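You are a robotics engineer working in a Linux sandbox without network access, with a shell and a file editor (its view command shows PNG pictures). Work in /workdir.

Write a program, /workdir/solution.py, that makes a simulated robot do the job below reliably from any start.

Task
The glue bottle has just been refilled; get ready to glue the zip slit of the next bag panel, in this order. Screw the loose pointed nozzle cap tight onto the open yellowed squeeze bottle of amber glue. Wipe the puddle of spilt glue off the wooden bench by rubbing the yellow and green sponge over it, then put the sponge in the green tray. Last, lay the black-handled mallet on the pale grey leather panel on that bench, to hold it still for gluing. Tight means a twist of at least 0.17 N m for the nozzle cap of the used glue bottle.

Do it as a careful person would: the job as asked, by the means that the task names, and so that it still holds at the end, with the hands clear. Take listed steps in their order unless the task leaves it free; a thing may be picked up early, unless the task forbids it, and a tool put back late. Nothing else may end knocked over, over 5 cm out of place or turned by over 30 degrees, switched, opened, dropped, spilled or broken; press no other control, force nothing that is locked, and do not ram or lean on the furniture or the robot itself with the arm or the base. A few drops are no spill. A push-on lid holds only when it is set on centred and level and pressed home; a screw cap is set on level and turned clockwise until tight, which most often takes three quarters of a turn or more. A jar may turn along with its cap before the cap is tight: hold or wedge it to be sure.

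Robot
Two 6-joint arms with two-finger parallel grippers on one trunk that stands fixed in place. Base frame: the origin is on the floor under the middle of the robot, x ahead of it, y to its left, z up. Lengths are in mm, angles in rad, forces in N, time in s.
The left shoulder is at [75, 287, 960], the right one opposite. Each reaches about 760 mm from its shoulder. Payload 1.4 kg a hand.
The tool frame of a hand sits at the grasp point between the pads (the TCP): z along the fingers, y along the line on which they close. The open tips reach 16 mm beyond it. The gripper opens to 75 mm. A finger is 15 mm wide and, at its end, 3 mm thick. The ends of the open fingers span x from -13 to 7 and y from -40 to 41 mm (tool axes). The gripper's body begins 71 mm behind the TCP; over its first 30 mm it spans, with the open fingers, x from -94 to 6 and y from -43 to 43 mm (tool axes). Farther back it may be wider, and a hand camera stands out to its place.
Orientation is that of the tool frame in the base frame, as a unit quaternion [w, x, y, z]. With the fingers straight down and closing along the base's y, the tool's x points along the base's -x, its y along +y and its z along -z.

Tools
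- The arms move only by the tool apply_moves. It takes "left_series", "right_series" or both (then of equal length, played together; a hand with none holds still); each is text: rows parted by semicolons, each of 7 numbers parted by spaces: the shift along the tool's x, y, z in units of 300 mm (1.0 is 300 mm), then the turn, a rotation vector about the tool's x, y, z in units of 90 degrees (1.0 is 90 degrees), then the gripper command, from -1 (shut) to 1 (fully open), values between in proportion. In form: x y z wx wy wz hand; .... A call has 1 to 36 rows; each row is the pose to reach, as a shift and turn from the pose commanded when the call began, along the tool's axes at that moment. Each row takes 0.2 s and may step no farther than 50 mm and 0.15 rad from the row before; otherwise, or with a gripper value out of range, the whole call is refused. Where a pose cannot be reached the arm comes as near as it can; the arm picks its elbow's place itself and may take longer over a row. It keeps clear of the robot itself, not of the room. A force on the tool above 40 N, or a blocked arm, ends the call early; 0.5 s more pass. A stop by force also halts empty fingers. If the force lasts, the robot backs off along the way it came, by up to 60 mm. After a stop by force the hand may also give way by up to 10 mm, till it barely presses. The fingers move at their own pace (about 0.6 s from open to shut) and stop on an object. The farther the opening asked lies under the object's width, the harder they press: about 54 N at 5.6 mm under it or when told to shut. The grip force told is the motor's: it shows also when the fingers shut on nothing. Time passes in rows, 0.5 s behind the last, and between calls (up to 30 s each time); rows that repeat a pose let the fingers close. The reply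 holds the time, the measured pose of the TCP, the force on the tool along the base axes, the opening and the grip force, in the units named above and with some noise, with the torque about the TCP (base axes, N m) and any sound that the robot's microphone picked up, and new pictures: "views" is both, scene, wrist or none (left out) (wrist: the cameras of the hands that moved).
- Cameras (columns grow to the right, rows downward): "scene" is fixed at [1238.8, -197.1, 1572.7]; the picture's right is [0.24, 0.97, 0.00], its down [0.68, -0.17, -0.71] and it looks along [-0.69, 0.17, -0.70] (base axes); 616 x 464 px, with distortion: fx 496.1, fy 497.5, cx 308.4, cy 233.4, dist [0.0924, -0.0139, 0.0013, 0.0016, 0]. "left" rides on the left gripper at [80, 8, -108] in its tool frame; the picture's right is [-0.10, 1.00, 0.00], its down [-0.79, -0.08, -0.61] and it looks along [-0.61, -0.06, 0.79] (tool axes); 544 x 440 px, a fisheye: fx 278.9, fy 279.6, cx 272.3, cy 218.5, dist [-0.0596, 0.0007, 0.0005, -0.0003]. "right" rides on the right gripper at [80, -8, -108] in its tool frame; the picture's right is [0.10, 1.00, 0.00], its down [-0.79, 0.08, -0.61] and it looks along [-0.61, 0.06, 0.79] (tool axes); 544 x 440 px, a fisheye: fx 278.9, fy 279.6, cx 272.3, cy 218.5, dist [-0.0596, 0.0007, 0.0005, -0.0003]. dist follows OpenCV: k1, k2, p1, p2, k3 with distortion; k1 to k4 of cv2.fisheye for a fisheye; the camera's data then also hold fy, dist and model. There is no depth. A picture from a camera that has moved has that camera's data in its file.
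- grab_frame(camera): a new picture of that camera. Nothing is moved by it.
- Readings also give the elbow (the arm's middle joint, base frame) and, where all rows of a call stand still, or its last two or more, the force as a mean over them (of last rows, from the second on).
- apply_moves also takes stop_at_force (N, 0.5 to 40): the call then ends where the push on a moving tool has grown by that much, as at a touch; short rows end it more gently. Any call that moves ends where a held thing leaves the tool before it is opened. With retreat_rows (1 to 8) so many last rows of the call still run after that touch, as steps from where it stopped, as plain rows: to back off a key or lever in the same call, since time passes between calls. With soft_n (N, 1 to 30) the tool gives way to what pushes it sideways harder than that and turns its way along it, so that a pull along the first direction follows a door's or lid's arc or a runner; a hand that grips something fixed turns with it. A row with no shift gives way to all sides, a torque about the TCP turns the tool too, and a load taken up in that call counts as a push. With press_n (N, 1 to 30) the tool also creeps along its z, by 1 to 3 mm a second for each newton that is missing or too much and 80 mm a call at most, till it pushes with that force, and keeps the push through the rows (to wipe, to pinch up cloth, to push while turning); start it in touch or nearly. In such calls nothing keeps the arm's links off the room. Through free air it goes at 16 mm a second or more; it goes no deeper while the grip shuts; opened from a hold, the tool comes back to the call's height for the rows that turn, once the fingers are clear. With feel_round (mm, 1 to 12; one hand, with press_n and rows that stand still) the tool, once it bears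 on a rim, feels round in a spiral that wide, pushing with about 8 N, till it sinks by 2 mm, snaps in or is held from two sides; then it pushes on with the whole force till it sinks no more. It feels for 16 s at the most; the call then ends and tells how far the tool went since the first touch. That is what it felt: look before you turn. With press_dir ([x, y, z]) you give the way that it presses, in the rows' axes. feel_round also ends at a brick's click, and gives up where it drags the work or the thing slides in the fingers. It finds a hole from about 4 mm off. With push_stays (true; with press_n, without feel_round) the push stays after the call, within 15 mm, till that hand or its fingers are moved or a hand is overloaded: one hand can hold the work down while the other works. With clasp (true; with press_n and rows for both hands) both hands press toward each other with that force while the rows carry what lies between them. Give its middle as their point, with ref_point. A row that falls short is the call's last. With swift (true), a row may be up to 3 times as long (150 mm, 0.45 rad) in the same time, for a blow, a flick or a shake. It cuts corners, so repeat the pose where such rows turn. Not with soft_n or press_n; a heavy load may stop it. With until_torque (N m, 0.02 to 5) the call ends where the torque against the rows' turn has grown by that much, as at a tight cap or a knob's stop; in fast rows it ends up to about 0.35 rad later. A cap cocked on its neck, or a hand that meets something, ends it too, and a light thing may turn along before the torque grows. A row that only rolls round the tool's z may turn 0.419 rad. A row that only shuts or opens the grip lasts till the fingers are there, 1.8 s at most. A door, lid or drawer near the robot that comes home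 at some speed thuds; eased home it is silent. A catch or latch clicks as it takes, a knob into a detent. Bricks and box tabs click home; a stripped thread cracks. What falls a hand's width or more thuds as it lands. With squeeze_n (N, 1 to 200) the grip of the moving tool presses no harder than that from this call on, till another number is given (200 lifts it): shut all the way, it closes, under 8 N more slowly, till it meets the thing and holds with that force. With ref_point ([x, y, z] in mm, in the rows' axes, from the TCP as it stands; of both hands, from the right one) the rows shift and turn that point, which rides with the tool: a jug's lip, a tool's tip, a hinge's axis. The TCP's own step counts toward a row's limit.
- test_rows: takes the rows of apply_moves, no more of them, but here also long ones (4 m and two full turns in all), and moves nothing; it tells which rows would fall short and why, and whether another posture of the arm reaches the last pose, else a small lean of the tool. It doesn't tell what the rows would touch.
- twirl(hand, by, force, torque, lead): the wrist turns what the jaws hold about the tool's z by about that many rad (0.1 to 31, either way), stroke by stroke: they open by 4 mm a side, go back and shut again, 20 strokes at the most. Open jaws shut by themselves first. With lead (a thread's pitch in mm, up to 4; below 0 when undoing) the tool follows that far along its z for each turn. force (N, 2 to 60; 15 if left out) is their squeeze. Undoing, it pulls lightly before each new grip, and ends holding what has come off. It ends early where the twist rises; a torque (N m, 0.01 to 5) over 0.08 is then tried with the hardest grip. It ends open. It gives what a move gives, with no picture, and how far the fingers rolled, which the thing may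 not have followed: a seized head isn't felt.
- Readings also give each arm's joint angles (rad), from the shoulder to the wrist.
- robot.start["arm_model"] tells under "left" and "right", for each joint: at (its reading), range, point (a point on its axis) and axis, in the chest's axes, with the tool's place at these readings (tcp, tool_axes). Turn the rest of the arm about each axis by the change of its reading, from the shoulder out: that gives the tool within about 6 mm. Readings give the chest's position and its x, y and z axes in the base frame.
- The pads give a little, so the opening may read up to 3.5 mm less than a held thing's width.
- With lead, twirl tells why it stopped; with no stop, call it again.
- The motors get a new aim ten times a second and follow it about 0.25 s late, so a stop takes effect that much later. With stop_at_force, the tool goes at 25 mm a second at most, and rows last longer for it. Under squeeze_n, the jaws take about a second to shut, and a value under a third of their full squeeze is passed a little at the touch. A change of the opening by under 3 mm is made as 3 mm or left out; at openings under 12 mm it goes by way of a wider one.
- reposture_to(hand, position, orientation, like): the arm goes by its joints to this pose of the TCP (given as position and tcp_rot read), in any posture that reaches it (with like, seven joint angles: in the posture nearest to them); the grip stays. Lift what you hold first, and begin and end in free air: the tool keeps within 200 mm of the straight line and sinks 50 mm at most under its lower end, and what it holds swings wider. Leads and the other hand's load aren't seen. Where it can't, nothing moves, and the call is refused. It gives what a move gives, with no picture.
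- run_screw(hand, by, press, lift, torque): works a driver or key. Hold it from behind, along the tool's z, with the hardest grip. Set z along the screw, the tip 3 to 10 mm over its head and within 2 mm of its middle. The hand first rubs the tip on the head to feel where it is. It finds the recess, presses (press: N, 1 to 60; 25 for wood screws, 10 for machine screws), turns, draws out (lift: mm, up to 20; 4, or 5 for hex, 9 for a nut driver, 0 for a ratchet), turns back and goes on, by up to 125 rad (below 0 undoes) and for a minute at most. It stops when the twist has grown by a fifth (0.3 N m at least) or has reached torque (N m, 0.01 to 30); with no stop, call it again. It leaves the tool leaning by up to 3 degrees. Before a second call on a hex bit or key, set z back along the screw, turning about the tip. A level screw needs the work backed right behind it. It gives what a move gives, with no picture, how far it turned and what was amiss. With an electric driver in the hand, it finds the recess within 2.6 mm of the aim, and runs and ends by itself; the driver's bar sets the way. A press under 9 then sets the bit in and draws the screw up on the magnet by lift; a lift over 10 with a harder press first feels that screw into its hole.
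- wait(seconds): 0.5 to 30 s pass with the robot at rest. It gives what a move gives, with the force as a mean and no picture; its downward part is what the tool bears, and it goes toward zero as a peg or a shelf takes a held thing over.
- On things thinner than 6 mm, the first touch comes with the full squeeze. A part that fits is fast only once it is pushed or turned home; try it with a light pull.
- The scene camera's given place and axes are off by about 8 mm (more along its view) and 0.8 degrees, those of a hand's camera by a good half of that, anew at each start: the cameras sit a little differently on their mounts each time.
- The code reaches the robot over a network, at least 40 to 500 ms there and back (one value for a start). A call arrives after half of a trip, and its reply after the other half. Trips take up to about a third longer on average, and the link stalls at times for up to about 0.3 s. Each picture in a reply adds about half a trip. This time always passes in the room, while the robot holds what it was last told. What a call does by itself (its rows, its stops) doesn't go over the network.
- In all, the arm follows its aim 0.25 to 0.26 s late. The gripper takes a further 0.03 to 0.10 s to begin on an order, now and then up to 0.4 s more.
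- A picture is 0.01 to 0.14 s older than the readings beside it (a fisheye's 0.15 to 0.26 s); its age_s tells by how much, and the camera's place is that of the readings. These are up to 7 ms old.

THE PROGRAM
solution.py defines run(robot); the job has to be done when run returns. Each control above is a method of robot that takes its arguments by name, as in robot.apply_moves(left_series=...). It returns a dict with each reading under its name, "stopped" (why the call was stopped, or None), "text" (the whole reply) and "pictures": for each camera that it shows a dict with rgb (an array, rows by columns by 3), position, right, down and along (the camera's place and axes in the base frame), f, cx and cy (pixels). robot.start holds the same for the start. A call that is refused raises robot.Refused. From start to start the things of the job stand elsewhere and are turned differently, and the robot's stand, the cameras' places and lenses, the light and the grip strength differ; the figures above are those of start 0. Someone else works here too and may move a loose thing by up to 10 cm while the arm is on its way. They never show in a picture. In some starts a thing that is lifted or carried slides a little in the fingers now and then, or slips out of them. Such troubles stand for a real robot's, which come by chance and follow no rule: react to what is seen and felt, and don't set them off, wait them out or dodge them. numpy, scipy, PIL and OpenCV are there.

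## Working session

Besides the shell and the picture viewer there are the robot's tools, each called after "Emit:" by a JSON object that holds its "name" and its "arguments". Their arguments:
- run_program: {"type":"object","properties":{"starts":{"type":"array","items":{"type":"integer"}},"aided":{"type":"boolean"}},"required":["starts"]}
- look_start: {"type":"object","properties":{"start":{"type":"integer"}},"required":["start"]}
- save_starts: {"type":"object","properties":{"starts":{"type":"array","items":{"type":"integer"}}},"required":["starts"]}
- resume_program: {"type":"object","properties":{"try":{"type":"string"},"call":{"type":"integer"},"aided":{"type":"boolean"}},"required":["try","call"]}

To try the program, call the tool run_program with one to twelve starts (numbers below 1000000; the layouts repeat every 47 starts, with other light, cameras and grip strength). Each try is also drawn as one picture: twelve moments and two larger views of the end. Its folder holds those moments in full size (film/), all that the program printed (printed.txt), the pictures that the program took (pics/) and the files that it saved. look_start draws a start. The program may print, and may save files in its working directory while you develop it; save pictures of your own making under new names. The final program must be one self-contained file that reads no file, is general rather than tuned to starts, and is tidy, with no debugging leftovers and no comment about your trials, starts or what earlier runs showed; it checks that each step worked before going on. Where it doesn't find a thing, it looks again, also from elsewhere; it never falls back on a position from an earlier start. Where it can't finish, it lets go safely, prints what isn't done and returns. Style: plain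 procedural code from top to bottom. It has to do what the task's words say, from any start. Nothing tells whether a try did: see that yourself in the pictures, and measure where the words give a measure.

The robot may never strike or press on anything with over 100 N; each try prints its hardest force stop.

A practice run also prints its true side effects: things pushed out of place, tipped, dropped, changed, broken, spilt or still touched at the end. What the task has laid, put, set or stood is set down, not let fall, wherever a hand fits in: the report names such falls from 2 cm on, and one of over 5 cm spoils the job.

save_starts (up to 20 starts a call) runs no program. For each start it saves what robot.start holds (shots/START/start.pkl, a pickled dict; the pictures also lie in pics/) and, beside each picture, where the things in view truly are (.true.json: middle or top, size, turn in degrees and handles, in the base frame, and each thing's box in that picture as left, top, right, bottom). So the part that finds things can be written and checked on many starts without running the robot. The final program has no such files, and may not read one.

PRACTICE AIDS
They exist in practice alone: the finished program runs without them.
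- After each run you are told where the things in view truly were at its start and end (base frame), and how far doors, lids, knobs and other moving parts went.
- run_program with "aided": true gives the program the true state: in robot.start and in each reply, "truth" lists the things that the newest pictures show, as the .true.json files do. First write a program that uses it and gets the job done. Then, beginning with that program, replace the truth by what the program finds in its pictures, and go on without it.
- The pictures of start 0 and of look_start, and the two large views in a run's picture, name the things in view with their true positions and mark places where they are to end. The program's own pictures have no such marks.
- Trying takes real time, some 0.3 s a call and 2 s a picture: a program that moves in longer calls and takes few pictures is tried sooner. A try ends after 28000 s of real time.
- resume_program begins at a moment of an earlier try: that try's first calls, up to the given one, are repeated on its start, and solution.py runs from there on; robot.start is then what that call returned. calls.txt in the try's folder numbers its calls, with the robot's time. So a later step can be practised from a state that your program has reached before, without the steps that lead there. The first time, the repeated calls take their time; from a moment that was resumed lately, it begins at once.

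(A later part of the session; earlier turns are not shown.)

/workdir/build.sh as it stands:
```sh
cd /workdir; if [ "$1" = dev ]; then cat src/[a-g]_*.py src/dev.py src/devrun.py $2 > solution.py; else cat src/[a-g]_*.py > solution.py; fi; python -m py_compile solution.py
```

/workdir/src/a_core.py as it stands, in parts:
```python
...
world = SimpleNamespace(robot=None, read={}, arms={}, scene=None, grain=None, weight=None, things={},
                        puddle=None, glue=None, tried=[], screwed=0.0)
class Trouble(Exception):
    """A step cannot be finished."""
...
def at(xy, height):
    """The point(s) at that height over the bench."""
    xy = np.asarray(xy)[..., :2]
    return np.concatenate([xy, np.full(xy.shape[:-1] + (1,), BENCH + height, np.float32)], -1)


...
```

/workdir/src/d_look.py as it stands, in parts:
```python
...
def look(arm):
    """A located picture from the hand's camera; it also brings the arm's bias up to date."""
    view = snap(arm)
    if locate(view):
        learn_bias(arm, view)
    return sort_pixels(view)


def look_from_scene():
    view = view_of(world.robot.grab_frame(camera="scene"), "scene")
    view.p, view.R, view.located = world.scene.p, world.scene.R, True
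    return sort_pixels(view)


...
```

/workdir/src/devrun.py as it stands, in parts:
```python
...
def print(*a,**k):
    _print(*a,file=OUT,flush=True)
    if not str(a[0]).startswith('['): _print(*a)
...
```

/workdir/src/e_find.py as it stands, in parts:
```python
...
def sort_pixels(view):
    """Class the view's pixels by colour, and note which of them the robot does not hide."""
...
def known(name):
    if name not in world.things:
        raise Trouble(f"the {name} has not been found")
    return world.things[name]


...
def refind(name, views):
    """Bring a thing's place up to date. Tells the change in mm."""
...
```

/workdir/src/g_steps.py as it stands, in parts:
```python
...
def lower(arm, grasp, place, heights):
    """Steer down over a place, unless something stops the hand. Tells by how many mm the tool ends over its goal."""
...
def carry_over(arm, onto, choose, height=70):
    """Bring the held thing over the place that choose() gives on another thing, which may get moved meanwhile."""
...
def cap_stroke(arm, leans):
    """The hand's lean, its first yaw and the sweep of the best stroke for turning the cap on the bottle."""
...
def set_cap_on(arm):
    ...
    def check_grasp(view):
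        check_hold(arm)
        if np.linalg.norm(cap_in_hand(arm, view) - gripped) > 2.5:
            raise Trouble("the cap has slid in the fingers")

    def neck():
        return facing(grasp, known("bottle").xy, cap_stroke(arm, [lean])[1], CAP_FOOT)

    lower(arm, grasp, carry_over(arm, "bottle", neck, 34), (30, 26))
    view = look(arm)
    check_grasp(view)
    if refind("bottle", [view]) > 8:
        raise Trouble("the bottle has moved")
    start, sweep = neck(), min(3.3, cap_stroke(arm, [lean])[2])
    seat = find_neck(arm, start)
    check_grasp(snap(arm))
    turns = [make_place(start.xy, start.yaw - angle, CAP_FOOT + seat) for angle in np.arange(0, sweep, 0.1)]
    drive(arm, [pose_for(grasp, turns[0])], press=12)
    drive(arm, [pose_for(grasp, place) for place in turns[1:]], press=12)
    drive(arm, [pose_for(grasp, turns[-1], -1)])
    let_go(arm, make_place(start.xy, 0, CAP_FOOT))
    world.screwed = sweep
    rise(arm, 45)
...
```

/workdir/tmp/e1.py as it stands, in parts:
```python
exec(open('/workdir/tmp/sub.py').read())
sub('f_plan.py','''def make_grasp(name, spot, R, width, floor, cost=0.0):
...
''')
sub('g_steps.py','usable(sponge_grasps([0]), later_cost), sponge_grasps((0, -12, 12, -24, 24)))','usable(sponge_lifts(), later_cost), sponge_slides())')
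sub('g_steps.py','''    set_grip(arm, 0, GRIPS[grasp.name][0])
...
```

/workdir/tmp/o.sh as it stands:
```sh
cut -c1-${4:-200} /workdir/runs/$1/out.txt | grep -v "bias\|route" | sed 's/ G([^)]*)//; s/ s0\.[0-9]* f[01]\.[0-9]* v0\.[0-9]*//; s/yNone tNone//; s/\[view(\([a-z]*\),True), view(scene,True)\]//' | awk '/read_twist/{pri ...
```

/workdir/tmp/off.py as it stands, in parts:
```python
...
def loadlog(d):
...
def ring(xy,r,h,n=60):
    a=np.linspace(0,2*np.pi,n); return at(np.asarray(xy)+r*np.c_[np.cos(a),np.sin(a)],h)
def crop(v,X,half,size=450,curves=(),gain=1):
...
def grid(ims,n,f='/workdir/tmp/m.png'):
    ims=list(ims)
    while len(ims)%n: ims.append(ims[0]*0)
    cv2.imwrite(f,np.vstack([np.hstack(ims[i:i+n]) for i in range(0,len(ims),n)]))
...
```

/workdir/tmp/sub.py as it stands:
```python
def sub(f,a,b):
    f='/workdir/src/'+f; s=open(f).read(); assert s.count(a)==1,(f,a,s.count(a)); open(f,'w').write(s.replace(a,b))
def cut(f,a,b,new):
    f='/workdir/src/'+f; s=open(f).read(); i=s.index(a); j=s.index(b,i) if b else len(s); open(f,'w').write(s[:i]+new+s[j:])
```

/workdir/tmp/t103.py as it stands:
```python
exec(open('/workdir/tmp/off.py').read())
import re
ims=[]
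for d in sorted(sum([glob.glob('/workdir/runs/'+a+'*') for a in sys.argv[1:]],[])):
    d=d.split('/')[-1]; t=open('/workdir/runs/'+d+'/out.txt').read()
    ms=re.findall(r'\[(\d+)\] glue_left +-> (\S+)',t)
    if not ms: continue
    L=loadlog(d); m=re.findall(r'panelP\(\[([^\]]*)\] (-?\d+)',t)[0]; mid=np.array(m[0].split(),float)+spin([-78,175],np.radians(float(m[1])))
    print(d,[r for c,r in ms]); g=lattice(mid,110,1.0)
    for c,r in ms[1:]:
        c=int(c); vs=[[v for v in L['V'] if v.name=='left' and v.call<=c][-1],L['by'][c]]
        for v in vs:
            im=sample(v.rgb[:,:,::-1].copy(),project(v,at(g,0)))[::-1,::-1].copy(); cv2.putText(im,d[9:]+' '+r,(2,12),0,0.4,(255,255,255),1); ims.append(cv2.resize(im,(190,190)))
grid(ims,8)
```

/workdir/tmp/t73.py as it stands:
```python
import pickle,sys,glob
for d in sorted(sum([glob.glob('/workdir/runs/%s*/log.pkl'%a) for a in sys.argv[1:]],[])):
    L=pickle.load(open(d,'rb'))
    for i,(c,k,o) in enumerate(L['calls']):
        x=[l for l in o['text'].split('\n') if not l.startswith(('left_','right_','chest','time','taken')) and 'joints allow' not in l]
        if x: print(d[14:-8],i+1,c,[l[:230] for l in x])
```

```bash
cd /workdir; python tmp/t111.py | grep 053_; python tmp/t85.py 053; python tmp/t73.py 053 | head -20; sh tmp/o.sh 053_start711 | cut -c1-200 | sed -n '1,/trying again/p' | grep -v "^ \|^arr"; sh tmp/o.sh 053_start711 | grep "find_neck\|cap_in_hand" | cut -c1-100; for s in 707 711 715 718 727 733; do echo $s $(grep -c best_slide runs/053_start$s/out.txt) $(grep "lay_mallet" runs/053_start$s/out.txt | cut -c1-60); done; python tmp/t103.py 053
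```

```text
 13.2 053_start718 op 13.6 lean 45 roll -0 tips [1.2 1.3] 
 14.0 053_start707 op 30.4 lean 46 roll 2 tips [0.7 1.5] 
 14.1 053_start727 op 30.5 lean 41 roll 1 tips [0.8 1.4] 
 14.4 053_start711 op 30.6 lean 47 roll 1 tips [0.7 1.1] 
 14.8 053_start733 op 30.5 lean 34 roll 2 tips [-0.3  0.7] 
 14.9 053_start715 op 30.5 lean 47 roll -0 tips [0.4 0.6] 
053_start707 turns 1.51 lean ['12'] tips 112 110 111 110 109 112 109 111 110
053_start711 turns 1.49 lean ['0'] tips 111 109 111 110 110 109 109 110 109 110 110 107 113 109
053_start715 turns 1.51 lean ['12'] tips 112 112 109 110 108 110 109 109 111
053_start718 turns 0.51 lean ['-11'] tips 110 110 110 110 110
053_start727 turns 1.51 lean ['12'] tips 112 110 109 111 109 110 110 109 108 111 109 110 113 113 109
053_start733 turns 1.49 lean ['12'] tips 109 111 112 110 111 111 112 112 111 112 109 112
[12] take_stock  -> None bottleP([ 491.6 -112.8] 0 b0) true 
[12] cap_stroke  -> [14, 1.89, 3.01]  
[16] check_on [cap]  -> 0.48 cap=0.88/0.75 bot=0.44/0.69 tra=0.81 pan=0.91 spo=0.91 mal=0.62/0.78 | cap:0.88/0.75 now P([ 497.1 -314.8] 0 b0) true
[18] lower right P([ 497.1 -314.8] 0 b0) [55, 42] -> 40.90 tcp[ 491.5 -314.4   60.1] op46.0 F[1.0, -1.4, 1.2]  
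[20] check_on [cap]  -> 0.20 cap=0.86/0.76 bot=0.44/0.73 tra=0.81 pan=0.89 spo=0.91 mal=0.63/0.78 | cap:0.86/0.75 now P([ 497.3 -314.8] 0 b0) true
[26] lower right P([ 497.3 -314.8] 0 b0) [30, 20, 10, 0] -> -0.23 tcp[ 491.9 -315.4   19. ] op46.0 F[-0.4, 0.6, 0.7]  
[27] shut_on right -> None tcp[ 491.5 -315.    18.8] op30.4 F[-1.4, -0.5, 1.5]  
[28] cap_in_hand  -> [-1.3  0.4 19.7] None 
[29] cap_stroke  -> [14, 1.89, 3.01]  
[31] check_hold right -> None tcp[ 494.2 -119.4  163.2] op30.4 F[1.1, 0.1, 1.1] 
[33] check_on [bottle]  -> 0.71 bot=0.35/0.69 tra=0.77 pan=0.92 spo=0.91 mal=0.74/0.84 | bot:0.41/0.70 now P([ 491.  -113.1] 0 b0) true  
[33] cap_stroke  -> [14, 2.02, 3.14]  
[35] lower right P([ 491.  -113.1] 118 b106) [30, 26] -> 25.91 tcp[ 493.9 -118.   150.7] op30.4 F[6.7, 2.4, 1.7]  
[36] check_hold right -> None tcp[ 493.4 -117.6  149.7] op30.4 F[6.7, 2.4, 1.7] 
[36] cap_in_hand  -> [-1.5  0.6 19.7] None 
[36] cap_stroke  -> [14, 1.90, 3.01]  
[36] cap_stroke  -> [14, 1.90, 3.01]  
[43] lower right P([ 489.7 -107.9] 111 b106) [22, 18, 15, 2] -> 10.87 tcp[ 491.7 -113.2  135.6] op30.4 F[2.0, 0.0, 8.2]  
[51] lower right P([ 490.3 -109.8] 111 b106) [22, 18, 15, 2] -> 10.91 tcp[ 492.  -115.6  135.7] op30.4 F[-3.3, -1.1, 7.1]  
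[59] lower right P([ 489. -106.] 111 b106) [22, 18, 15, 2] -> 10.87 tcp[ 492.  -112.7  135.6] op30.4 F[-4.4, -1.2, 5.3]  
[67] lower right P([ 487.8 -108.6] 111 b106) [22, 18, 15, 2] -> 10.98 tcp[ 489.8 -114.1  135.8] op30.4 F[5.0, 1.9, 9.8]  
[75] lower right P([ 491.5 -107.3] 111 b106) [22, 18, 15, 2] -> 10.71 tcp[ 493.7 -112.1  135.5] op30.4 F[4.9, 2.5, 9.2]  
[83] lower right P([ 491.  -111.7] 111 b106) [22, 18, 15, 2] -> 10.82 tcp[ 493.2 -116.9  135.6] op30.4 F[6.6, 3.4, 11.1]  
[91] lower right P([ 488.3 -104.2] 111 b106) [22, 18, 15, 2] -> 10.74 tcp[ 490.6 -109.7  135.5] op30.4 F[5.9, 2.0, 9.3]  
the cap did not go over the neck; trying again
[28] cap_in_hand  -> [-1.3  0.4 19.7] None 
[36] cap_in_hand  -> [-1.5  0.6 19.7] None 
[137] cap_in_hand  -> [-1.6  0.5 20.6] None 
[145] cap_in_hand  -> [-1.4  0.5 20.6] None 
[152] find_neck  -> 4.12  
[153] cap_in_hand  -> [-1.7  0.7 20.7] None 
707 2 [340] lay_mallet -> None overhang -22 P([696.4 53.4] 71 b3
711 1 [456] lay_mallet -> None overhang -23 P([704.9 36.9] 70 b3
715 1 [330] lay_mallet -> None overhang -20 P([690.8 49.8] 71 b3
718 1 [306] lay_mallet -> None overhang -12 P([645.4 60.9] 65 b3
727 1 [336] lay_mallet -> None overhang -20 P([641.7 69.5] 73 b3
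733 1 [346] lay_mallet -> None overhang -21 P([678.2 4.3] 78 b3
053_start707 ['arr2034', 'arr143', '[]']
053_start711 ['arr2189', 'arr103', '[]']
053_start715 ['arr1984', 'arr82', '[]']
053_start718 ['arr1962', 'arr66', '[]']
053_start727 ['arr1994', '[]']
053_start733 ['arr2262', 'arr110', '[]']
```

View /workdir/tmp/m.png

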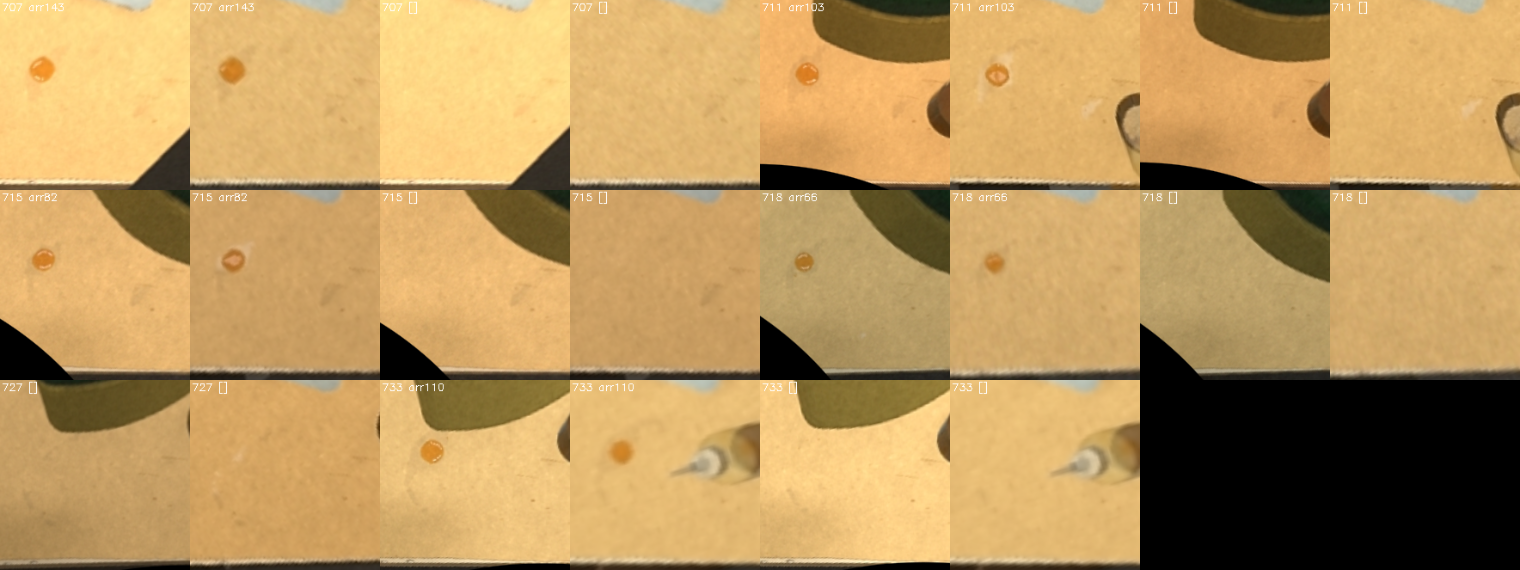

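```bash
cd /workdir; sh tmp/o.sh 053_start711 | cut -c1-200 | sed -n '/trying again/,/best_hold/p' | grep -v "^ [a-z]\|^arr"; grep "bias" runs/053_start711/out.txt | head -14; sed -n '/^def fit_round/,/^def fit_mallet/p' src/e_find.py; sed -n '/^def look(/,/^def /p' src/d_look.py
```

```text
the cap did not go over the neck; trying again
[101] lower right P([ 497.3 -314.8] 0 b0) [50, 35, 20, 1] -> 0.29 tcp[ 491.8 -314.    19.1] op30.4 F[0.1, -0.2, -0.6]  
[103] let_go right P([ 495.9 -315.5] -0 b0) -> None tcp[ 490.  -314.6   17.6] op46.4 F[1.1, 0.7, -0.6] 
[121] take_stock  -> None bottleP([ 491.8 -112.9] 0 b0) true 
[121] cap_stroke  -> [14, 1.89, 3.01]  
[125] check_on [cap]  -> 0.27 cap=0.89/0.75 bot=0.45/0.71 tra=0.82 pan=0.90 spo=0.92 mal=0.62/0.77 | cap:0.89/0.75 now P([ 489.9 -313.3] 0 b0) tru
[127] lower right P([ 489.9 -313.3] 0 b0) [55, 42] -> 41.77 tcp[ 485.  -312.8   61. ] op46.4 F[-0.6, -0.7, 2.8]  
[129] check_on [cap]  -> 0.27 cap=0.86/0.74 bot=0.44/0.71 tra=0.82 pan=0.89 spo=0.92 mal=0.63/0.78 | cap:0.86/0.74 now P([ 490.1 -313.5] 0 b0) tru
[135] lower right P([ 490.1 -313.5] 0 b0) [30, 20, 10, 0] -> -0.71 tcp[ 485.  -313.5   18.5] op46.4 F[-5.3, -0.2, 1.6]  
[136] shut_on right -> None tcp[ 486.8 -313.    19.6] op30.4 F[-0.2, -1.1, 1.1]  
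[137] cap_in_hand  -> [-1.6  0.5 20.6] None 
[138] cap_stroke  -> [14, 1.89, 3.01]  
[140] check_hold right -> None tcp[ 493.6 -119.8  159.2] op30.4 F[-0.8, -1.0, -0.7] 
[142] check_on [bottle]  -> 0.43 bot=0.34/0.70 tra=0.77 pan=0.92 spo=0.92 mal=0.74/0.83 | bot:0.40/0.70 now P([ 491.4 -113.2] 0 b0) true  
[142] cap_stroke  -> [14, 1.89, 3.01]  
[144] lower right P([ 491.4 -113.2] 110 b106) [30, 26] -> 27.55 tcp[ 493.2 -118.3  153.2] op30.4 F[10.8, 4.4, 1.3]  
[145] check_hold right -> None tcp[ 493.4 -118.1  153. ] op30.4 F[10.8, 4.4, 1.3] 
[145] cap_in_hand  -> [-1.4  0.5 20.6] None 
[145] cap_stroke  -> [14, 1.89, 3.01]  
[145] cap_stroke  -> [14, 1.89, 3.01]  
[152] lower right P([ 491.7 -113.3] 110 b106) [22, 18, 15, 2] -> 4.12 tcp[ 492.7 -117.6  129.8] op30.4 F[4.7, 1.9, 3.9]  
[152] find_neck  -> 4.12  
[153] check_hold right -> None tcp[ 492.7 -117.6  129.8] op30.4 F[4.7, 1.9, 3.9] 
[153] cap_in_hand  -> [-1.7  0.7 20.7] None 
[157] let_go right P([ 491.7 -113.3] 0 b106) -> None tcp[ 489.1 -108.9  127.9] op46.4 F[5.0, 2.7, 0.0] 
[160] best_hold  ->  
[15]    bias right [-0.2 -1.9  0.5  0.4 -0.1 -0.7] 412
[19]    bias right [-0.4 -0.1  0.1 -0.1 -0.2  0. ] 318
[32]    bias right [ 2.5  0.2 -0.3 -2.7  0.1  0.4] 231
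[36]    bias right [-0.5  0.4 -1.  -0.   0.   0.1] 181
[110]    bias left [ 1.7  0.2 -0.2  1.2 -0.9  0.4] 394
[112]    bias left [-2.2 -1.7  0.7 -1.6  1.1 -1.8] 478
[114]    bias left [ 0.4  1.  -1.5 -0.1 -0.9  0.3] 258
[116]    bias right [-1.7 -0.8 -0.3  1.4 -0.2  0. ] 438
[118]    bias right [-1.7  2.2 -0.1  0.6  0.   1.5] 606
[120]    bias right [ 0.2  0.1 -1.   0.9 -0.5 -0.6] 482
[124]    bias right [-0.7 -2.   0.6 -0.3  0.1 -0.9] 406
[128]    bias right [ 0.2 -0.5 -0.  -0.3 -0.  -0.1] 304
[141]    bias right [ 2.1  0.2 -0.3 -2.7  0.2  0.2] 223
[145]    bias right [ 0.2  0.2 -0.2 -0.  -0.2  0.4] 211
def fit_round(views, shape, foot, reach, frame=np.eye(3), ways=np.eye(3)[:2]):
    """Shift a round thing along these ways till its silhouettes lie on edges. Gives its foot and the fit, 0 to 1."""
    foot, offsets = np.array(foot, float), np.arange(-30, 30.01, 0.25)
    for span in (reach, min(reach, 2.0)):
        steps = np.linspace(-span, span, 33 if len(ways) < 3 else 17)
        shifts = np.array(list(itertools.product(steps, repeat=len(ways)))) @ ways
        total, count = 0, 0
        for view in views:
            X, uv, normal = contour(view, shape, foot, frame)
            keep = unhidden(view, uv)
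            X, uv, normal = X[keep], uv[keep], normal[keep]
            if len(X):
                rate = np.stack([((project(view, X + e) - uv) * normal).sum(1) for e in np.eye(3)])
                index = np.clip(np.round((shifts @ rate - offsets[0]) / 0.25), 0, len(offsets) - 1).astype(int)
                total = total + edge_table(view, uv, normal, offsets)[np.arange(len(X)), index].sum(1)
                count += len(X)
        if count < 20:
            return foot, 0.0
        foot = foot + shifts[total.argmax()]
    return foot, total.max() / count


# How it looks from above: (colour, height, blocks that show it, width of the band round them that does not).
LOOKS = {"bottle": [("amber", height, [(0, 0, 30, 30, 30, 0)], 14) for height in (3, 25, 50, 75)],
         "cap": [("pale", 15, [(0, 0, 15, 15, 15, 0)], 14), ("other", 8, [(0, 0, 17, 17, 17, 0)], 14),
                 ("other", 36, [(0, 0, 3, 3, 3, 0)], 0)],
         "sponge": [("green", 28, BLOCKS["sponge"], 12)],
         "tray": [("green", 24, BLOCKS["tray"], 14)],
         "panel": [("pale", 4, BLOCKS["panel"], 14)],
         "mallet": [("solid", 15, BLOCKS["mallet"], 12), ("dark", 13, BLOCKS["mallet"][2:], 10)]}
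SYMMETRY = {"bottle": 0, "cap": 0, "sponge": np.pi, "tray": np.pi / 2, "panel": np.pi, "mallet": 2 * np.pi}


def sort_pixels(view):
    """Class the view's pixels by colour, and note which of them the robot does not hide."""
    red, yellow, light = view.red, view.yellow, view.light
    kinds = {"green": red < -0.35, "dark": (light < -0.9) & (red > -0.35), "glue": (red > 0.11) & (yellow > 0.28),
             "pale": (yellow < -0.12) & (red > -0.35) & (light > -0.7),
             "amber": (light + yellow.clip(None, 0) < -0.16) & (light > -1.25) & (red > -0.12) & (yellow < 0.25),
             "other": (np.abs(red) > 0.09) | (np.abs(yellow) > 0.11) | (light < -0.45), "any": np.isfinite(light),
             "foam": (red > -0.25) & (yellow > 0.1)}
    kinds["solid"] = kinds["other"] & ~(kinds["pale"] & (light > -0.5))
    view.kinds = {kind: 2 * mask.astype(np.float32) - 1 for kind, mask in kinds.items()}
    rows, columns = np.indices(red.shape)
    field = view.fx * 0.97 if view.fisheye else np.inf
    view.free = (np.hypot(columns - view.cx, rows - view.cy) < field).astype(np.float32)
    for arm in world.arms.values():
        q, hand = view.bodies[arm.name]
        balls = body_balls(arm, q + arm.bias, hand)
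        X = (balls[:, :3] - view.p) @ view.R
        for uv, radius, far, ahead in zip(to_pixels(view, X), balls[:, 3], np.linalg.norm(X, axis=1), X[:, 2]):
            if far > radius + 30 and ahead > 0:
                cv2.circle(view.free, (int(uv[0]), int(uv[1])), int(view.fx * (radius + 3) / far + 3), 0, -1)
    return view


def votes(views, kind, xy, height):
    """How far the views agree, -1 to 1, that these places at that height show that colour; 0 where none sees."""
    X = at(xy, height).astype(np.float32)
    total, weights = 0, 0.03
    for view in views:
        uv = project(view, X)
        pixel = ((X - view.p.astype(np.float32)) ** 2).sum(-1) / (view.fx * float(view.p[2] - BENCH - height))
        weight = sample(view.free, uv) / (1 + (pixel / 2) ** 2)
        total, weights = total + weight * sample(view.kinds[kind], uv), weights + weight
    return total / weights


def lattice(middle, half, cell):
    x, y = (np.arange(-(h // cell), h // cell + 1) * cell for h in np.broadcast_to(half, 2))
    return (np.stack(np.meshgrid(x, y, indexing="ij"), -1) + middle).astype(np.float32)


def stencil(xy, blocks, band):
    """Weights that sum to 1 in size: above 0 on the blocks, below 0 in the band round them."""
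    d = outside(xy, blocks).min(-1)
    inner, outer = np.clip(0.5 - d / 2, 0, 1), np.clip(0.5 + d / 2, 0, 1) * (d < band) * (band > 0)
    return ((inner / inner.sum() - outer / (outer.sum() + 1e-6)) / (2 if band else 1)).astype(np.float32)


def judged(name, views, xy, yaw):
    """A thing supposed at a place, with how much of it the views see and how well they bear it out."""
    size = max(np.hypot(abs(b[0]) + b[2], b[3]) for b in BLOCKS[name]) + 16
    own = lattice(0, size, 2.0)
    score, seen = 0, 0
    for kind, height, blocks, band in LOOKS[name]:
        weights = stencil(own, blocks, band) / len(LOOKS[name])
        spots = xy + spin(own[weights != 0], yaw)
        score += votes(views, kind, spots, height) @ weights[weights != 0]
        seen += votes(views, "any", spots, height) @ np.abs(weights[weights != 0])
    return SimpleNamespace(name=name, xy=np.array(xy, float), yaw=yaw, base=0.0, fit=1.0, seen=seen,
                           score=score / (0.3 + 0.7 * seen))


def candidates(name, views, middle, half, count):
    """The places and turns at which the views look most like the thing, best first."""
    size = max(np.hypot(abs(b[0]) + b[2], b[3]) for b in BLOCKS[name]) + 16
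    cell = 2.0 if size < 70 else 4.0
    xy, own = lattice(middle, half + size, cell), lattice(0, size, cell)
    layers = [votes(views, kind, xy, height) for kind, height, _, _ in LOOKS[name]]
    yaws = np.arange(0, SYMMETRY[name] + 1e-3, 14 / size)
    scores = np.array([sum(cv2.filter2D(layer, -1, stencil(spin(own, -yaw), *look[2:]), borderType=cv2.BORDER_CONSTANT)
                           for layer, look in zip(layers, LOOKS[name])) for yaw in yaws])
    best = np.where((np.abs(xy - middle) <= half).all(-1), scores.max(0), -np.inf)
    found = []
    for _ in range(count):
        i, j = np.unravel_index(best.argmax(), best.shape)
        found.append(judged(name, views, xy[i, j], yaws[scores[:, i, j].argmax()]))
        best[np.linalg.norm(xy - xy[i, j], axis=-1) < 30] = -np.inf
    return found


def fit_flat(thing, views):
    """Refine the place and turn of a low thing till its outline lies on the edges of its colours."""
    own = lattice(0, 150, 2.0).reshape(-1, 2)
    parts = []
    for kind, height, blocks, _ in LOOKS[thing.name]:
        layer = cv2.GaussianBlur(votes(views, kind, lattice(thing.xy, 170, 1.0), height), (0, 0), 1.2)
        d = outside(own, blocks).min(-1)
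        parts.append((layer, own[np.abs(d) < 6], -np.tanh(d[np.abs(d) < 6])))

    def misfit(x):
        return -sum((sample(layer, (spin(xy, thing.yaw + x[2] / 60) + x[:2] + 170)[:, ::-1]) * sign).mean()
                    for layer, xy, sign in parts)

    x = minimize(misfit, np.zeros(3), method="Nelder-Mead",
                 options=dict(initial_simplex=np.vstack([np.zeros(3), 3 * np.eye(3)]), xatol=0.1, fatol=1e-3)).x
    thing.xy, thing.yaw = thing.xy + x[:2], thing.yaw + x[2] / 60


def nearest_views(views, xy):
    """The three views that show a place most finely; those in which it is hidden come last."""
    def coarseness(view):
        shown = unhidden(view, project(view, [at(xy, height) for height in (0, 40, 80)])).mean()
        return np.linalg.norm(view.p - at(xy, 0)) / view.fx / (shown + 0.01)

    return sorted(views, key=coarseness)[:3]


def fit_upright(thing, views, doubt=20):
    """Refine the place of the cap or the bottle, and the oval bottle's turn, by their silhouettes."""
    views = nearest_views(views, thing.xy)
    shape, foot, oval = (CAP if thing.name == "cap" else BOTTLE), at(thing.xy, thing.base), 0.0
    for reach, turns in ((doubt, [0]), (min(doubt, 6), (0, 60, 120)), (2.5, (0, -30, 30, -15, 15))):
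        yaws = oval + np.radians(turns if thing.name == "bottle" else [0])
        fits = [(*fit_round(views, shape, foot, reach, about_up(yaw)), yaw) for yaw in yaws]
        foot, thing.fit, oval = max(fits, key=lambda fit: fit[1])
    thing.xy = foot[:2]


def fit_mallet(thing, views, doubt=30):
def look(arm):
    """A located picture from the hand's camera; it also brings the arm's bias up to date."""
    view = snap(arm)
    if locate(view):
        learn_bias(arm, view)
    return sort_pixels(view)


def look_from_scene():
```

```bash
cd /workdir; python - <<'E'
exec(open('/workdir/tmp/off.py').read())
L=loadlog('053_start711'); ims=[]
print([k for k in L['by'] if k<160])
for c,xys in ((32,[(491,-113.1)]),(36,[(491,-113.1)]),(36,[(489.7,-107.9)]),(145,[(491,-113.1)])):
    v=L['by'][c]
    for xy in xys:
        ims.append(crop(v,at(xy,80),130,500,[ring(xy,r,h) for r,h in ((11,118),(30,0),(30,85))]))
grid(ims,4)
E
```

```text
[2, 4, 6, 8, 10, 12, 15, 16, 19, 20, 28, 32, 33, 36, 110, 112, 114, 116, 118, 120, 121, 124, 125, 128, 129, 137, 141, 142, 145, 153]
```

View /workdir/tmp/m.png

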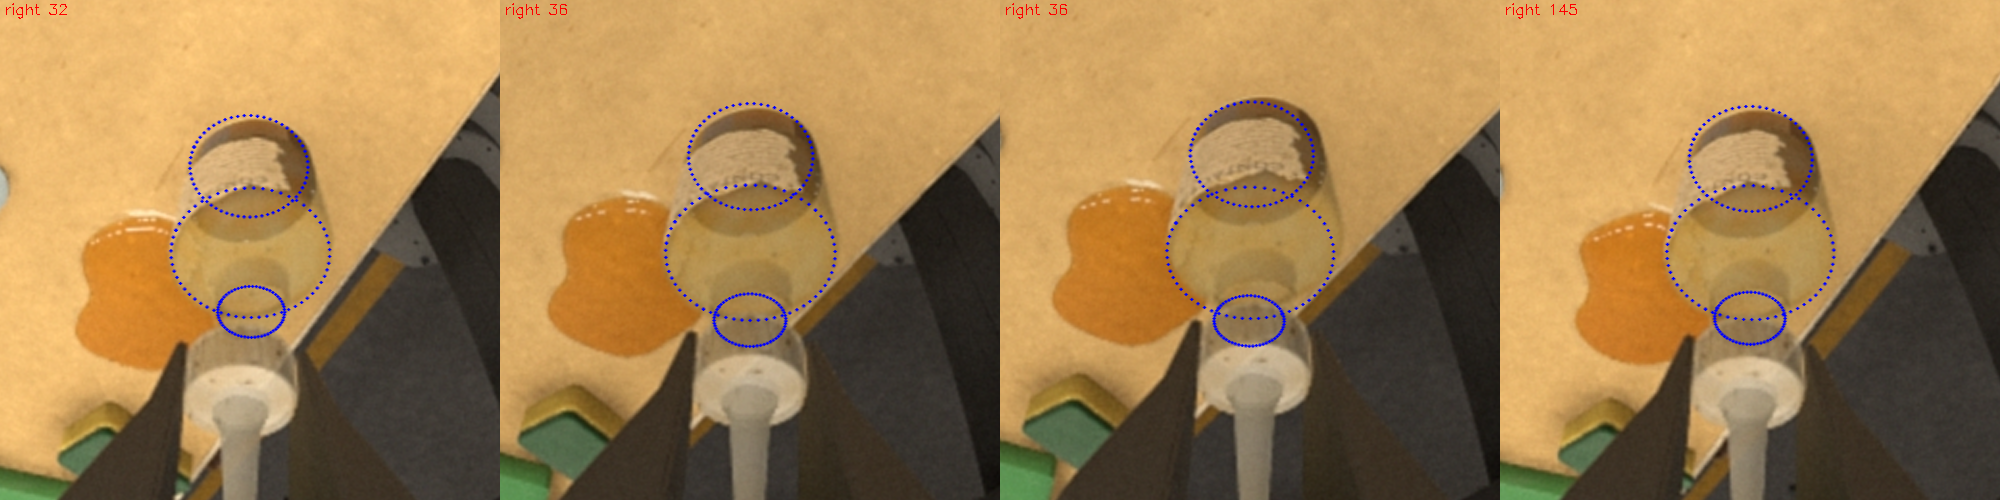

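```bash
cd /workdir; cat > tmp/t115.py <<'E'
import re,glob,numpy as np
R=[]
for f in sorted(glob.glob('/workdir/runs/0[3-9]*_start*/out.txt')):
    t=open(f).read().split('\n'); prev=None
    for i,l in enumerate(t):
        m=re.search(r'lower right G\(cap.*P\(\[([^\]]*)\] -?\d+ b106\) \[(30, 26|22, 18)',l)
        if not m: continue
        xy=np.array(m.group(1).split(),float)
        if m.group(2)=='30, 26': prev=xy
        elif prev is not None:
            seat=float(re.search(r'-> (-?[\d.]+)',l).group(1)); R.append((np.linalg.norm(xy-prev),seat,f.split('/')[-2])); prev=None
R.sort(); print(len(R),np.percentile([r[0] for r in R],[50,75,90,95]).round(1))
for r in R:
    if r[0]>1.5 or r[1]>8: print('%.1f %.1f %s'%r)
E
python tmp/t115.py; sed -n '/^def move_to/,/^def /p;/^def in_place/,/^def /p;/^def find(/,/^def /p' src/e_find.py
```

```text
82 [0.2 0.3 0.5 0.6]
0.1 9.9 032_start320
0.1 10.7 034_start298
0.1 13.7 051_start498
0.1 10.6 045_start326
0.1 11.4 051_start470
0.3 9.7 032_start296
0.3 10.4 051_start486
0.3 8.6 044_start343
0.3 11.2 047_start473
0.4 11.2 032_start302
0.4 12.0 053_start715
0.4 11.4 047_start476
0.5 9.7 048_start480
5.3 10.2 045_start327
5.4 10.9 053_start711
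def find(name, views, middle, half):
    """The thing as the views show it within half of a place, or None."""
    found = candidates(name, views, middle, half, 3 if name in FITS else 1)
    found = [thing for thing in found if thing.score > LEAST[name]]
    for thing in found:
        FITS.get(name, fit_flat)(thing, views)
    return max((thing for thing in found if thing.fit > 0.55), key=lambda thing: thing.score + thing.fit, default=None)


def beyond(name, xy):
def in_place(thing, views):
    """The thing judged where it was last seen, and whether the views show it there."""
    same = judged(thing.name, views, thing.xy, thing.yaw)
    if thing.name not in FITS:
        return same, same.score > LEAST[thing.name]
    FITS[thing.name](same, views, 3)
    return same, same.fit > 0.55 and same.score > LEAST[thing.name] - 0.15


def move_to(thing, new):
def move_to(thing, new):
    """Give a thing a new place. Tells the change in mm."""
    twist = wrapped(new.yaw - thing.yaw, SYMMETRY[thing.name] or 2 * np.pi)
    change = np.linalg.norm(new.xy - thing.xy) + 60 * abs(twist)
    thing.xy, thing.yaw = new.xy, thing.yaw + twist
    if thing.name == "bottle" and capped():
        world.things["cap"].xy = new.xy
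    return change


def refind(name, views):
```

```bash
cd /workdir; python - <<'E'
exec(open('/workdir/tmp/sub.py').read())
sub('g_steps.py','''    lower(arm, grasp, carry_over(arm, "bottle", neck, 34), (30, 26))
    view = look(arm)
    check_grasp(view)
    if refind("bottle", [view]) > 8:
        raise Trouble("the bottle has moved")
    start, sweep = neck(), min(3.3, cap_stroke(arm, [lean])[2])
''','''    aim = carry_over(arm, "bottle", neck, 34)
    lower(arm, grasp, aim, (30, 26))
    view = look(arm)
    check_grasp(view)
    if refind("bottle", [view]) > 2:                 # one view alone can mistake the clear bottle's outline
        refind("bottle", [view, look_from_scene()])
    start, sweep = neck(), min(3.3, cap_stroke(arm, [lean])[2])
    if np.linalg.norm(start.xy - aim.xy) > 8:
        raise Trouble("the bottle has moved")
''')
E
python - <<'E'
exec(open('/workdir/tmp/off.py').read())
import re
for run in ('053_start711','045_start327'):
    L=loadlog(run); txt=open(f'/workdir/runs/{run}/out.txt').read()
    m=re.search(r'\[(\d+)\] lower right G\(cap.*P\(\[([^\]]*)\] -?\d+ b106\) \[30, 26',txt); c=int(m.group(1))+1; xy=np.array(m.group(2).split(),float)
    world.arms=L['arms']; v=L['by'][c]; s=L['by'][c-3]
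    for w in (v,s):
        if not hasattr(w,'kinds'): sort_pixels(w)
    world.things={'bottle':SimpleNamespace(name='bottle',xy=xy.copy(),yaw=0.0,base=0.0)}
    print(xy,refind('bottle',[v]),known('bottle').xy,refind('bottle',[v,s]),known('bottle').xy)
E
sh build.sh dev
```

```text
[ 491.  -113.1] 0.29481191037676885 [ 491.25 -113.26] 0.15625 [ 491.16 -113.13]
[ 404.  -140.2] 4.861562176562083 [ 400.59 -136.73] 4.950536587078213 [ 404.03 -140.29]
```

Emit:
{"name": "run_program", "arguments": {"starts": [713,714,728,731,732,745]}}

```text
start 713: the program ran to its end; ended at 512 s after 305 calls; force stops 0; side effects: none; picture: runs/054_start713/film.png
truly, at the start (base frame, mm): used glue bottle middle [398.0, -229.0, 819.0], turned 179.0 degrees; sponge middle [388.0, 92.0, 776.0]; tray for finished tags top [489.0, 381.0, 763.0], turned -53.0 degrees; two-faced mallet middle [563.0, -487.0, 772.0], turned -18.0 degrees; top panel of the left pile middle [650.0, -36.0, 763.0], its own corners [[611.0, 78.0, 764.0], [549.0, -103.0, 762.0], [674.0, -146.0, 763.0], [736.0, 36.0, 762.0]], 100% lying open; nozzle cap of the used glue bottle middle [440.0, -360.0, 793.0], turned -90.0 degrees
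truly, at the end (base frame, mm): used glue bottle middle [394.0, -230.0, 819.0], turned 170.0 degrees; sponge middle [487.0, 380.0, 780.0]; tray for finished tags top [489.0, 381.0, 763.0], turned -53.0 degrees; two-faced mallet middle [642.0, -13.0, 773.0], turned 160.0 degrees; top panel of the left pile middle [651.0, -36.0, 761.0], its own corners [[611.0, 79.0, 761.0], [549.0, -103.0, 761.0], [675.0, -146.0, 761.0], [736.0, 36.0, 761.0]], 100% lying open; nozzle cap of the used glue bottle middle [394.0, -230.0, 898.0], turned -157.0 degrees; tray for finished tags middle [489.0, 381.0, 772.0], turned -53.0 degrees; glue brush middle [485.0, -776.0, 765.0], turned -87.0 degrees; pencil middle [730.0, 360.0, 764.0], turned -80.0 degrees
Done: cap tight, spill wiped, sponge in the tray, mallet on the panel.

start 714: the program ran to its end; ended at 592 s after 326 calls; force stops 0; side effects: none; picture: runs/054_start714/film.png
truly, at the start (base frame, mm): used glue bottle middle [475.0, -159.0, 819.0], turned -161.0 degrees; sponge middle [395.0, 144.0, 776.0]; tray for finished tags top [483.0, 345.0, 763.0], turned 128.0 degrees; two-faced mallet middle [799.0, -340.0, 772.0], turned 43.0 degrees; top panel of the left pile middle [650.0, 14.0, 763.0], its own corners [[611.0, 128.0, 764.0], [549.0, -53.0, 762.0], [674.0, -96.0, 763.0], [736.0, 86.0, 762.0]], 100% lying open; nozzle cap of the used glue bottle middle [440.0, -310.0, 793.0], turned -90.0 degrees; glue brush middle [485.0, -726.0, 765.0], turned -87.0 degrees; tray for finished tags middle [483.0, 345.0, 772.0], turned 128.0 degrees; lid of the glue pot middle [510.0, -800.0, 818.0], turned -90.0 degrees
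truly, at the end (base frame, mm): used glue bottle middle [469.0, -158.0, 819.0], turned -163.0 degrees; sponge middle [480.0, 344.0, 780.0]; tray for finished tags top [483.0, 345.0, 763.0], turned 128.0 degrees; two-faced mallet middle [649.0, 45.0, 773.0], turned 153.0 degrees; top panel of the left pile middle [650.0, 14.0, 761.0], its own corners [[611.0, 128.0, 762.0], [548.0, -53.0, 761.0], [674.0, -96.0, 761.0], [736.0, 86.0, 761.0]], 100% lying open; tray for finished tags middle [483.0, 345.0, 772.0], turned 128.0 degrees; nozzle cap of the used glue bottle middle [469.0, -158.0, 898.0], turned -149.0 degrees; glue brush middle [485.0, -726.0, 765.0], turned -87.0 degrees; lid of the glue pot middle [510.0, -800.0, 818.0], turned -90.0 degrees; pencil middle [730.0, 410.0, 764.0], turned -80.0 degrees; glue pot middle [510.0, -800.0, 791.0], turned -90.0 degrees
Done: cap tight, spill wiped, sponge in the tray, mallet on the panel.

start 728: the program ran to its end; ended at 641 s after 353 calls; force stops 0; side effects: none; picture: runs/054_start728/film.png
truly, at the start (base frame, mm): used glue bottle middle [487.0, -142.0, 819.0], turned 19.0 degrees; sponge middle [421.0, 293.0, 776.0]; tray for finished tags top [527.0, 455.0, 763.0], turned 2.0 degrees; two-faced mallet middle [697.0, -234.0, 772.0], turned 68.0 degrees; top panel of the left pile middle [650.0, 64.0, 763.0], its own corners [[611.0, 179.0, 764.0], [549.0, -3.0, 762.0], [674.0, -46.0, 763.0], [736.0, 136.0, 762.0]], 100% lying open; nozzle cap of the used glue bottle middle [440.0, -260.0, 793.0], turned -90.0 degrees; glue brush middle [485.0, -676.0, 765.0], turned -87.0 degrees; lid of the glue pot middle [510.0, -750.0, 818.0], turned -90.0 degrees; glue pot middle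 [510.0, -750.0, 791.0], turned -90.0 degrees
truly, at the end (base frame, mm): used glue bottle middle [485.0, -143.0, 819.0], turned 17.0 degrees; sponge middle [527.0, 456.0, 780.0]; tray for finished tags top [527.0, 455.0, 763.0], turned 2.0 degrees; two-faced mallet middle [645.0, 98.0, 773.0], turned 160.0 degrees; top panel of the left pile middle [651.0, 64.0, 761.0], its own corners [[610.0, 178.0, 761.0], [550.0, -4.0, 761.0], [676.0, -46.0, 761.0], [736.0, 136.0, 761.0]], 100% lying open; tray for finished tags middle [527.0, 455.0, 772.0], turned 2.0 degrees; nozzle cap of the used glue bottle middle [485.0, -143.0, 898.0], turned -165.0 degrees; glue brush middle [485.0, -676.0, 765.0], turned -87.0 degrees; lid of the glue pot middle [510.0, -750.0, 818.0], turned -90.0 degrees; glue pot middle [510.0, -750.0, 791.0], turned -90.0 degrees; nozzle cap of the new glue bottle middle [650.0, -750.0, 898.0], turned -70.0 degrees; pencil middle [730.0, 460.0, 764.0], turned -80.0 degrees; crepe rubber block middle [690.0, -670.0, 769.0], turned -70.0 degrees; new glue bottle middle [650.0, -750.0, 819.0], turned -70.0 degrees; blunt bone folder middle [770.0, -529.0, 763.0], turned -78.0 degrees; steel star stamp middle [480.0, -819.0, 767.0], turned -90.0 degrees
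truly, parts that move: drying fan speed dial turns from 0 (shut) to 120 (open) degrees: 0 at the start, 0 to 0 on the way, 0 at the end
Done: cap tight, spill wiped, sponge in the tray, mallet on the panel.

start 731: the program ran to its end; ended at 512 s after 288 calls; force stops 0; side effects: none; picture: runs/054_start731/film.png
truly, at the start (base frame, mm): used glue bottle middle [447.0, -160.0, 819.0], turned -156.0 degrees; sponge middle [418.0, 204.0, 776.0]; tray for finished tags top [513.0, 434.0, 763.0], turned -149.0 degrees; two-faced mallet middle [549.0, -395.0, 772.0], turned 11.0 degrees; top panel of the left pile middle [650.0, 64.0, 763.0], its own corners [[611.0, 178.0, 764.0], [549.0, -3.0, 762.0], [674.0, -46.0, 763.0], [736.0, 136.0, 762.0]], 100% lying open; nozzle cap of the used glue bottle middle [440.0, -260.0, 793.0], turned -90.0 degrees; glue brush middle [485.0, -676.0, 765.0], turned -87.0 degrees; lid of the glue pot middle [510.0, -750.0, 818.0], turned -90.0 degrees; tray for finished tags middle [513.0, 434.0, 772.0], turned -149.0 degrees; glue pot middle [510.0, -750.0, 791.0], turned -90.0 degrees
truly, at the end (base frame, mm): used glue bottle middle [444.0, -159.0, 819.0], turned -159.0 degrees; sponge middle [512.0, 433.0, 780.0]; tray for finished tags top [513.0, 434.0, 763.0], turned -149.0 degrees; two-faced mallet middle [642.0, 84.0, 773.0], turned 153.0 degrees; top panel of the left pile middle [650.0, 64.0, 761.0], its own corners [[611.0, 178.0, 762.0], [549.0, -3.0, 761.0], [674.0, -46.0, 761.0], [736.0, 136.0, 761.0]], 100% lying open; tray for finished tags middle [513.0, 434.0, 772.0], turned -149.0 degrees; nozzle cap of the used glue bottle middle [444.0, -159.0, 898.0], turned -154.0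 degrees; glue brush middle [485.0, -676.0, 765.0], turned -87.0 degrees; lid of the glue pot middle [510.0, -750.0, 818.0], turned -90.0 degrees; glue pot middle [510.0, -750.0, 791.0], turned -90.0 degrees; nozzle cap of the new glue bottle middle [650.0, -750.0, 898.0], turned -70.0 degrees; pencil middle [730.0, 460.0, 764.0], turned -80.0 degrees; crepe rubber block middle [690.0, -670.0, 769.0], turned -70.0 degrees; new glue bottle middle [650.0, -750.0, 819.0], turned -70.0 degrees; steel star stamp middle [480.0, -819.0, 767.0], turned -90.0 degrees; blunt bone folder middle [770.0, -529.0, 763.0], turned -78.0 degrees
Done: cap tight, spill wiped, sponge in the tray, mallet on the panel.

start 732: the program ran to its end; ended at 735 s after 421 calls; force stops 0; side effects: none; picture: runs/054_start732/film.png
truly, at the start (base frame, mm): used glue bottle middle [577.0, -216.0, 819.0], turned 18.0 degrees; sponge middle [514.0, 205.0, 776.0]; tray for finished tags top [518.0, 371.0, 763.0], turned -90.0 degrees; two-faced mallet middle [649.0, -524.0, 772.0], turned 0.0 degrees; top panel of the left pile middle [700.0, 14.0, 763.0], its own corners [[661.0, 128.0, 764.0], [599.0, -53.0, 762.0], [724.0, -96.0, 763.0], [786.0, 86.0, 762.0]], 100% lying open; nozzle cap of the used glue bottle middle [490.0, -310.0, 793.0], turned -90.0 degrees
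truly, at the end (base frame, mm): used glue bottle middle [571.0, -219.0, 819.0], turned 18.0 degrees; sponge middle [515.0, 367.0, 780.0]; tray for finished tags top [518.0, 371.0, 763.0], turned -90.0 degrees; two-faced mallet middle [693.0, 41.0, 773.0], turned 160.0 degrees; top panel of the left pile middle [704.0, 15.0, 761.0], its own corners [[662.0, 128.0, 761.0], [604.0, -54.0, 761.0], [730.0, -94.0, 761.0], [788.0, 88.0, 761.0]], 100% lying open; tray for finished tags middle [518.0, 371.0, 772.0], turned -90.0 degrees; nozzle cap of the used glue bottle middle [571.0, -219.0, 898.0], turned 154.0 degrees; glue brush middle [535.0, -726.0, 765.0], turned -87.0 degrees; lid of the glue pot middle [560.0, -800.0, 818.0], turned -90.0 degrees; glue pot middle [560.0, -800.0, 791.0], turned -90.0 degrees
the right arm stopped: stopped in row 8 (right hand): the held thing left the tool; the commanded pose is now the measured one; trying again
Done: cap tight, spill wiped, sponge in the tray, mallet on the panel.

start 745: the program ran to its end; ended at 637 s after 309 calls; force stops 0; side effects: none; picture: runs/054_start745/film.png
truly, at the start (base frame, mm): used glue bottle middle [501.0, -171.0, 819.0], turned 24.0 degrees; sponge middle [486.0, 111.0, 776.0]; tray for finished tags top [606.0, 340.0, 763.0], turned 177.0 degrees; two-faced mallet middle [731.0, -274.0, 772.0], turned 61.0 degrees; top panel of the left pile middle [700.0, 14.0, 763.0], its own corners [[661.0, 128.0, 764.0], [599.0, -53.0, 762.0], [724.0, -96.0, 763.0], [786.0, 86.0, 762.0]], 100% lying open; nozzle cap of the used glue bottle middle [490.0, -310.0, 793.0], turned -90.0 degrees; tray for finished tags middle [606.0, 340.0, 772.0], turned 177.0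 degrees
truly, at the end (base frame, mm): used glue bottle middle [498.0, -171.0, 819.0], turned 23.0 degrees; sponge middle [608.0, 341.0, 780.0]; tray for finished tags top [606.0, 340.0, 763.0], turned 177.0 degrees; two-faced mallet middle [710.0, 29.0, 773.0], turned 146.0 degrees; top panel of the left pile middle [712.0, 13.0, 761.0], its own corners [[670.0, 126.0, 762.0], [612.0, -56.0, 761.0], [738.0, -96.0, 761.0], [796.0, 86.0, 761.0]], 100% lying open; nozzle cap of the used glue bottle middle [498.0, -171.0, 898.0], turned -153.0 degrees; tray for finished tags middle [606.0, 340.0, 772.0], turned 177.0 degrees; glue brush middle [535.0, -726.0, 765.0], turned -87.0 degrees; lid of the glue pot middle [560.0, -800.0, 818.0], turned -90.0 degrees; glue pot middle [560.0, -800.0, 791.0], turned -90.0 degrees
truly, parts that move: drying fan speed dial turns from 0 (shut) to 120 (open) degrees: 0 at the start, 0 to 0 on the way, 0 at the end
Done: cap tight, spill wiped, sponge in the tray, mallet on the panel.
```

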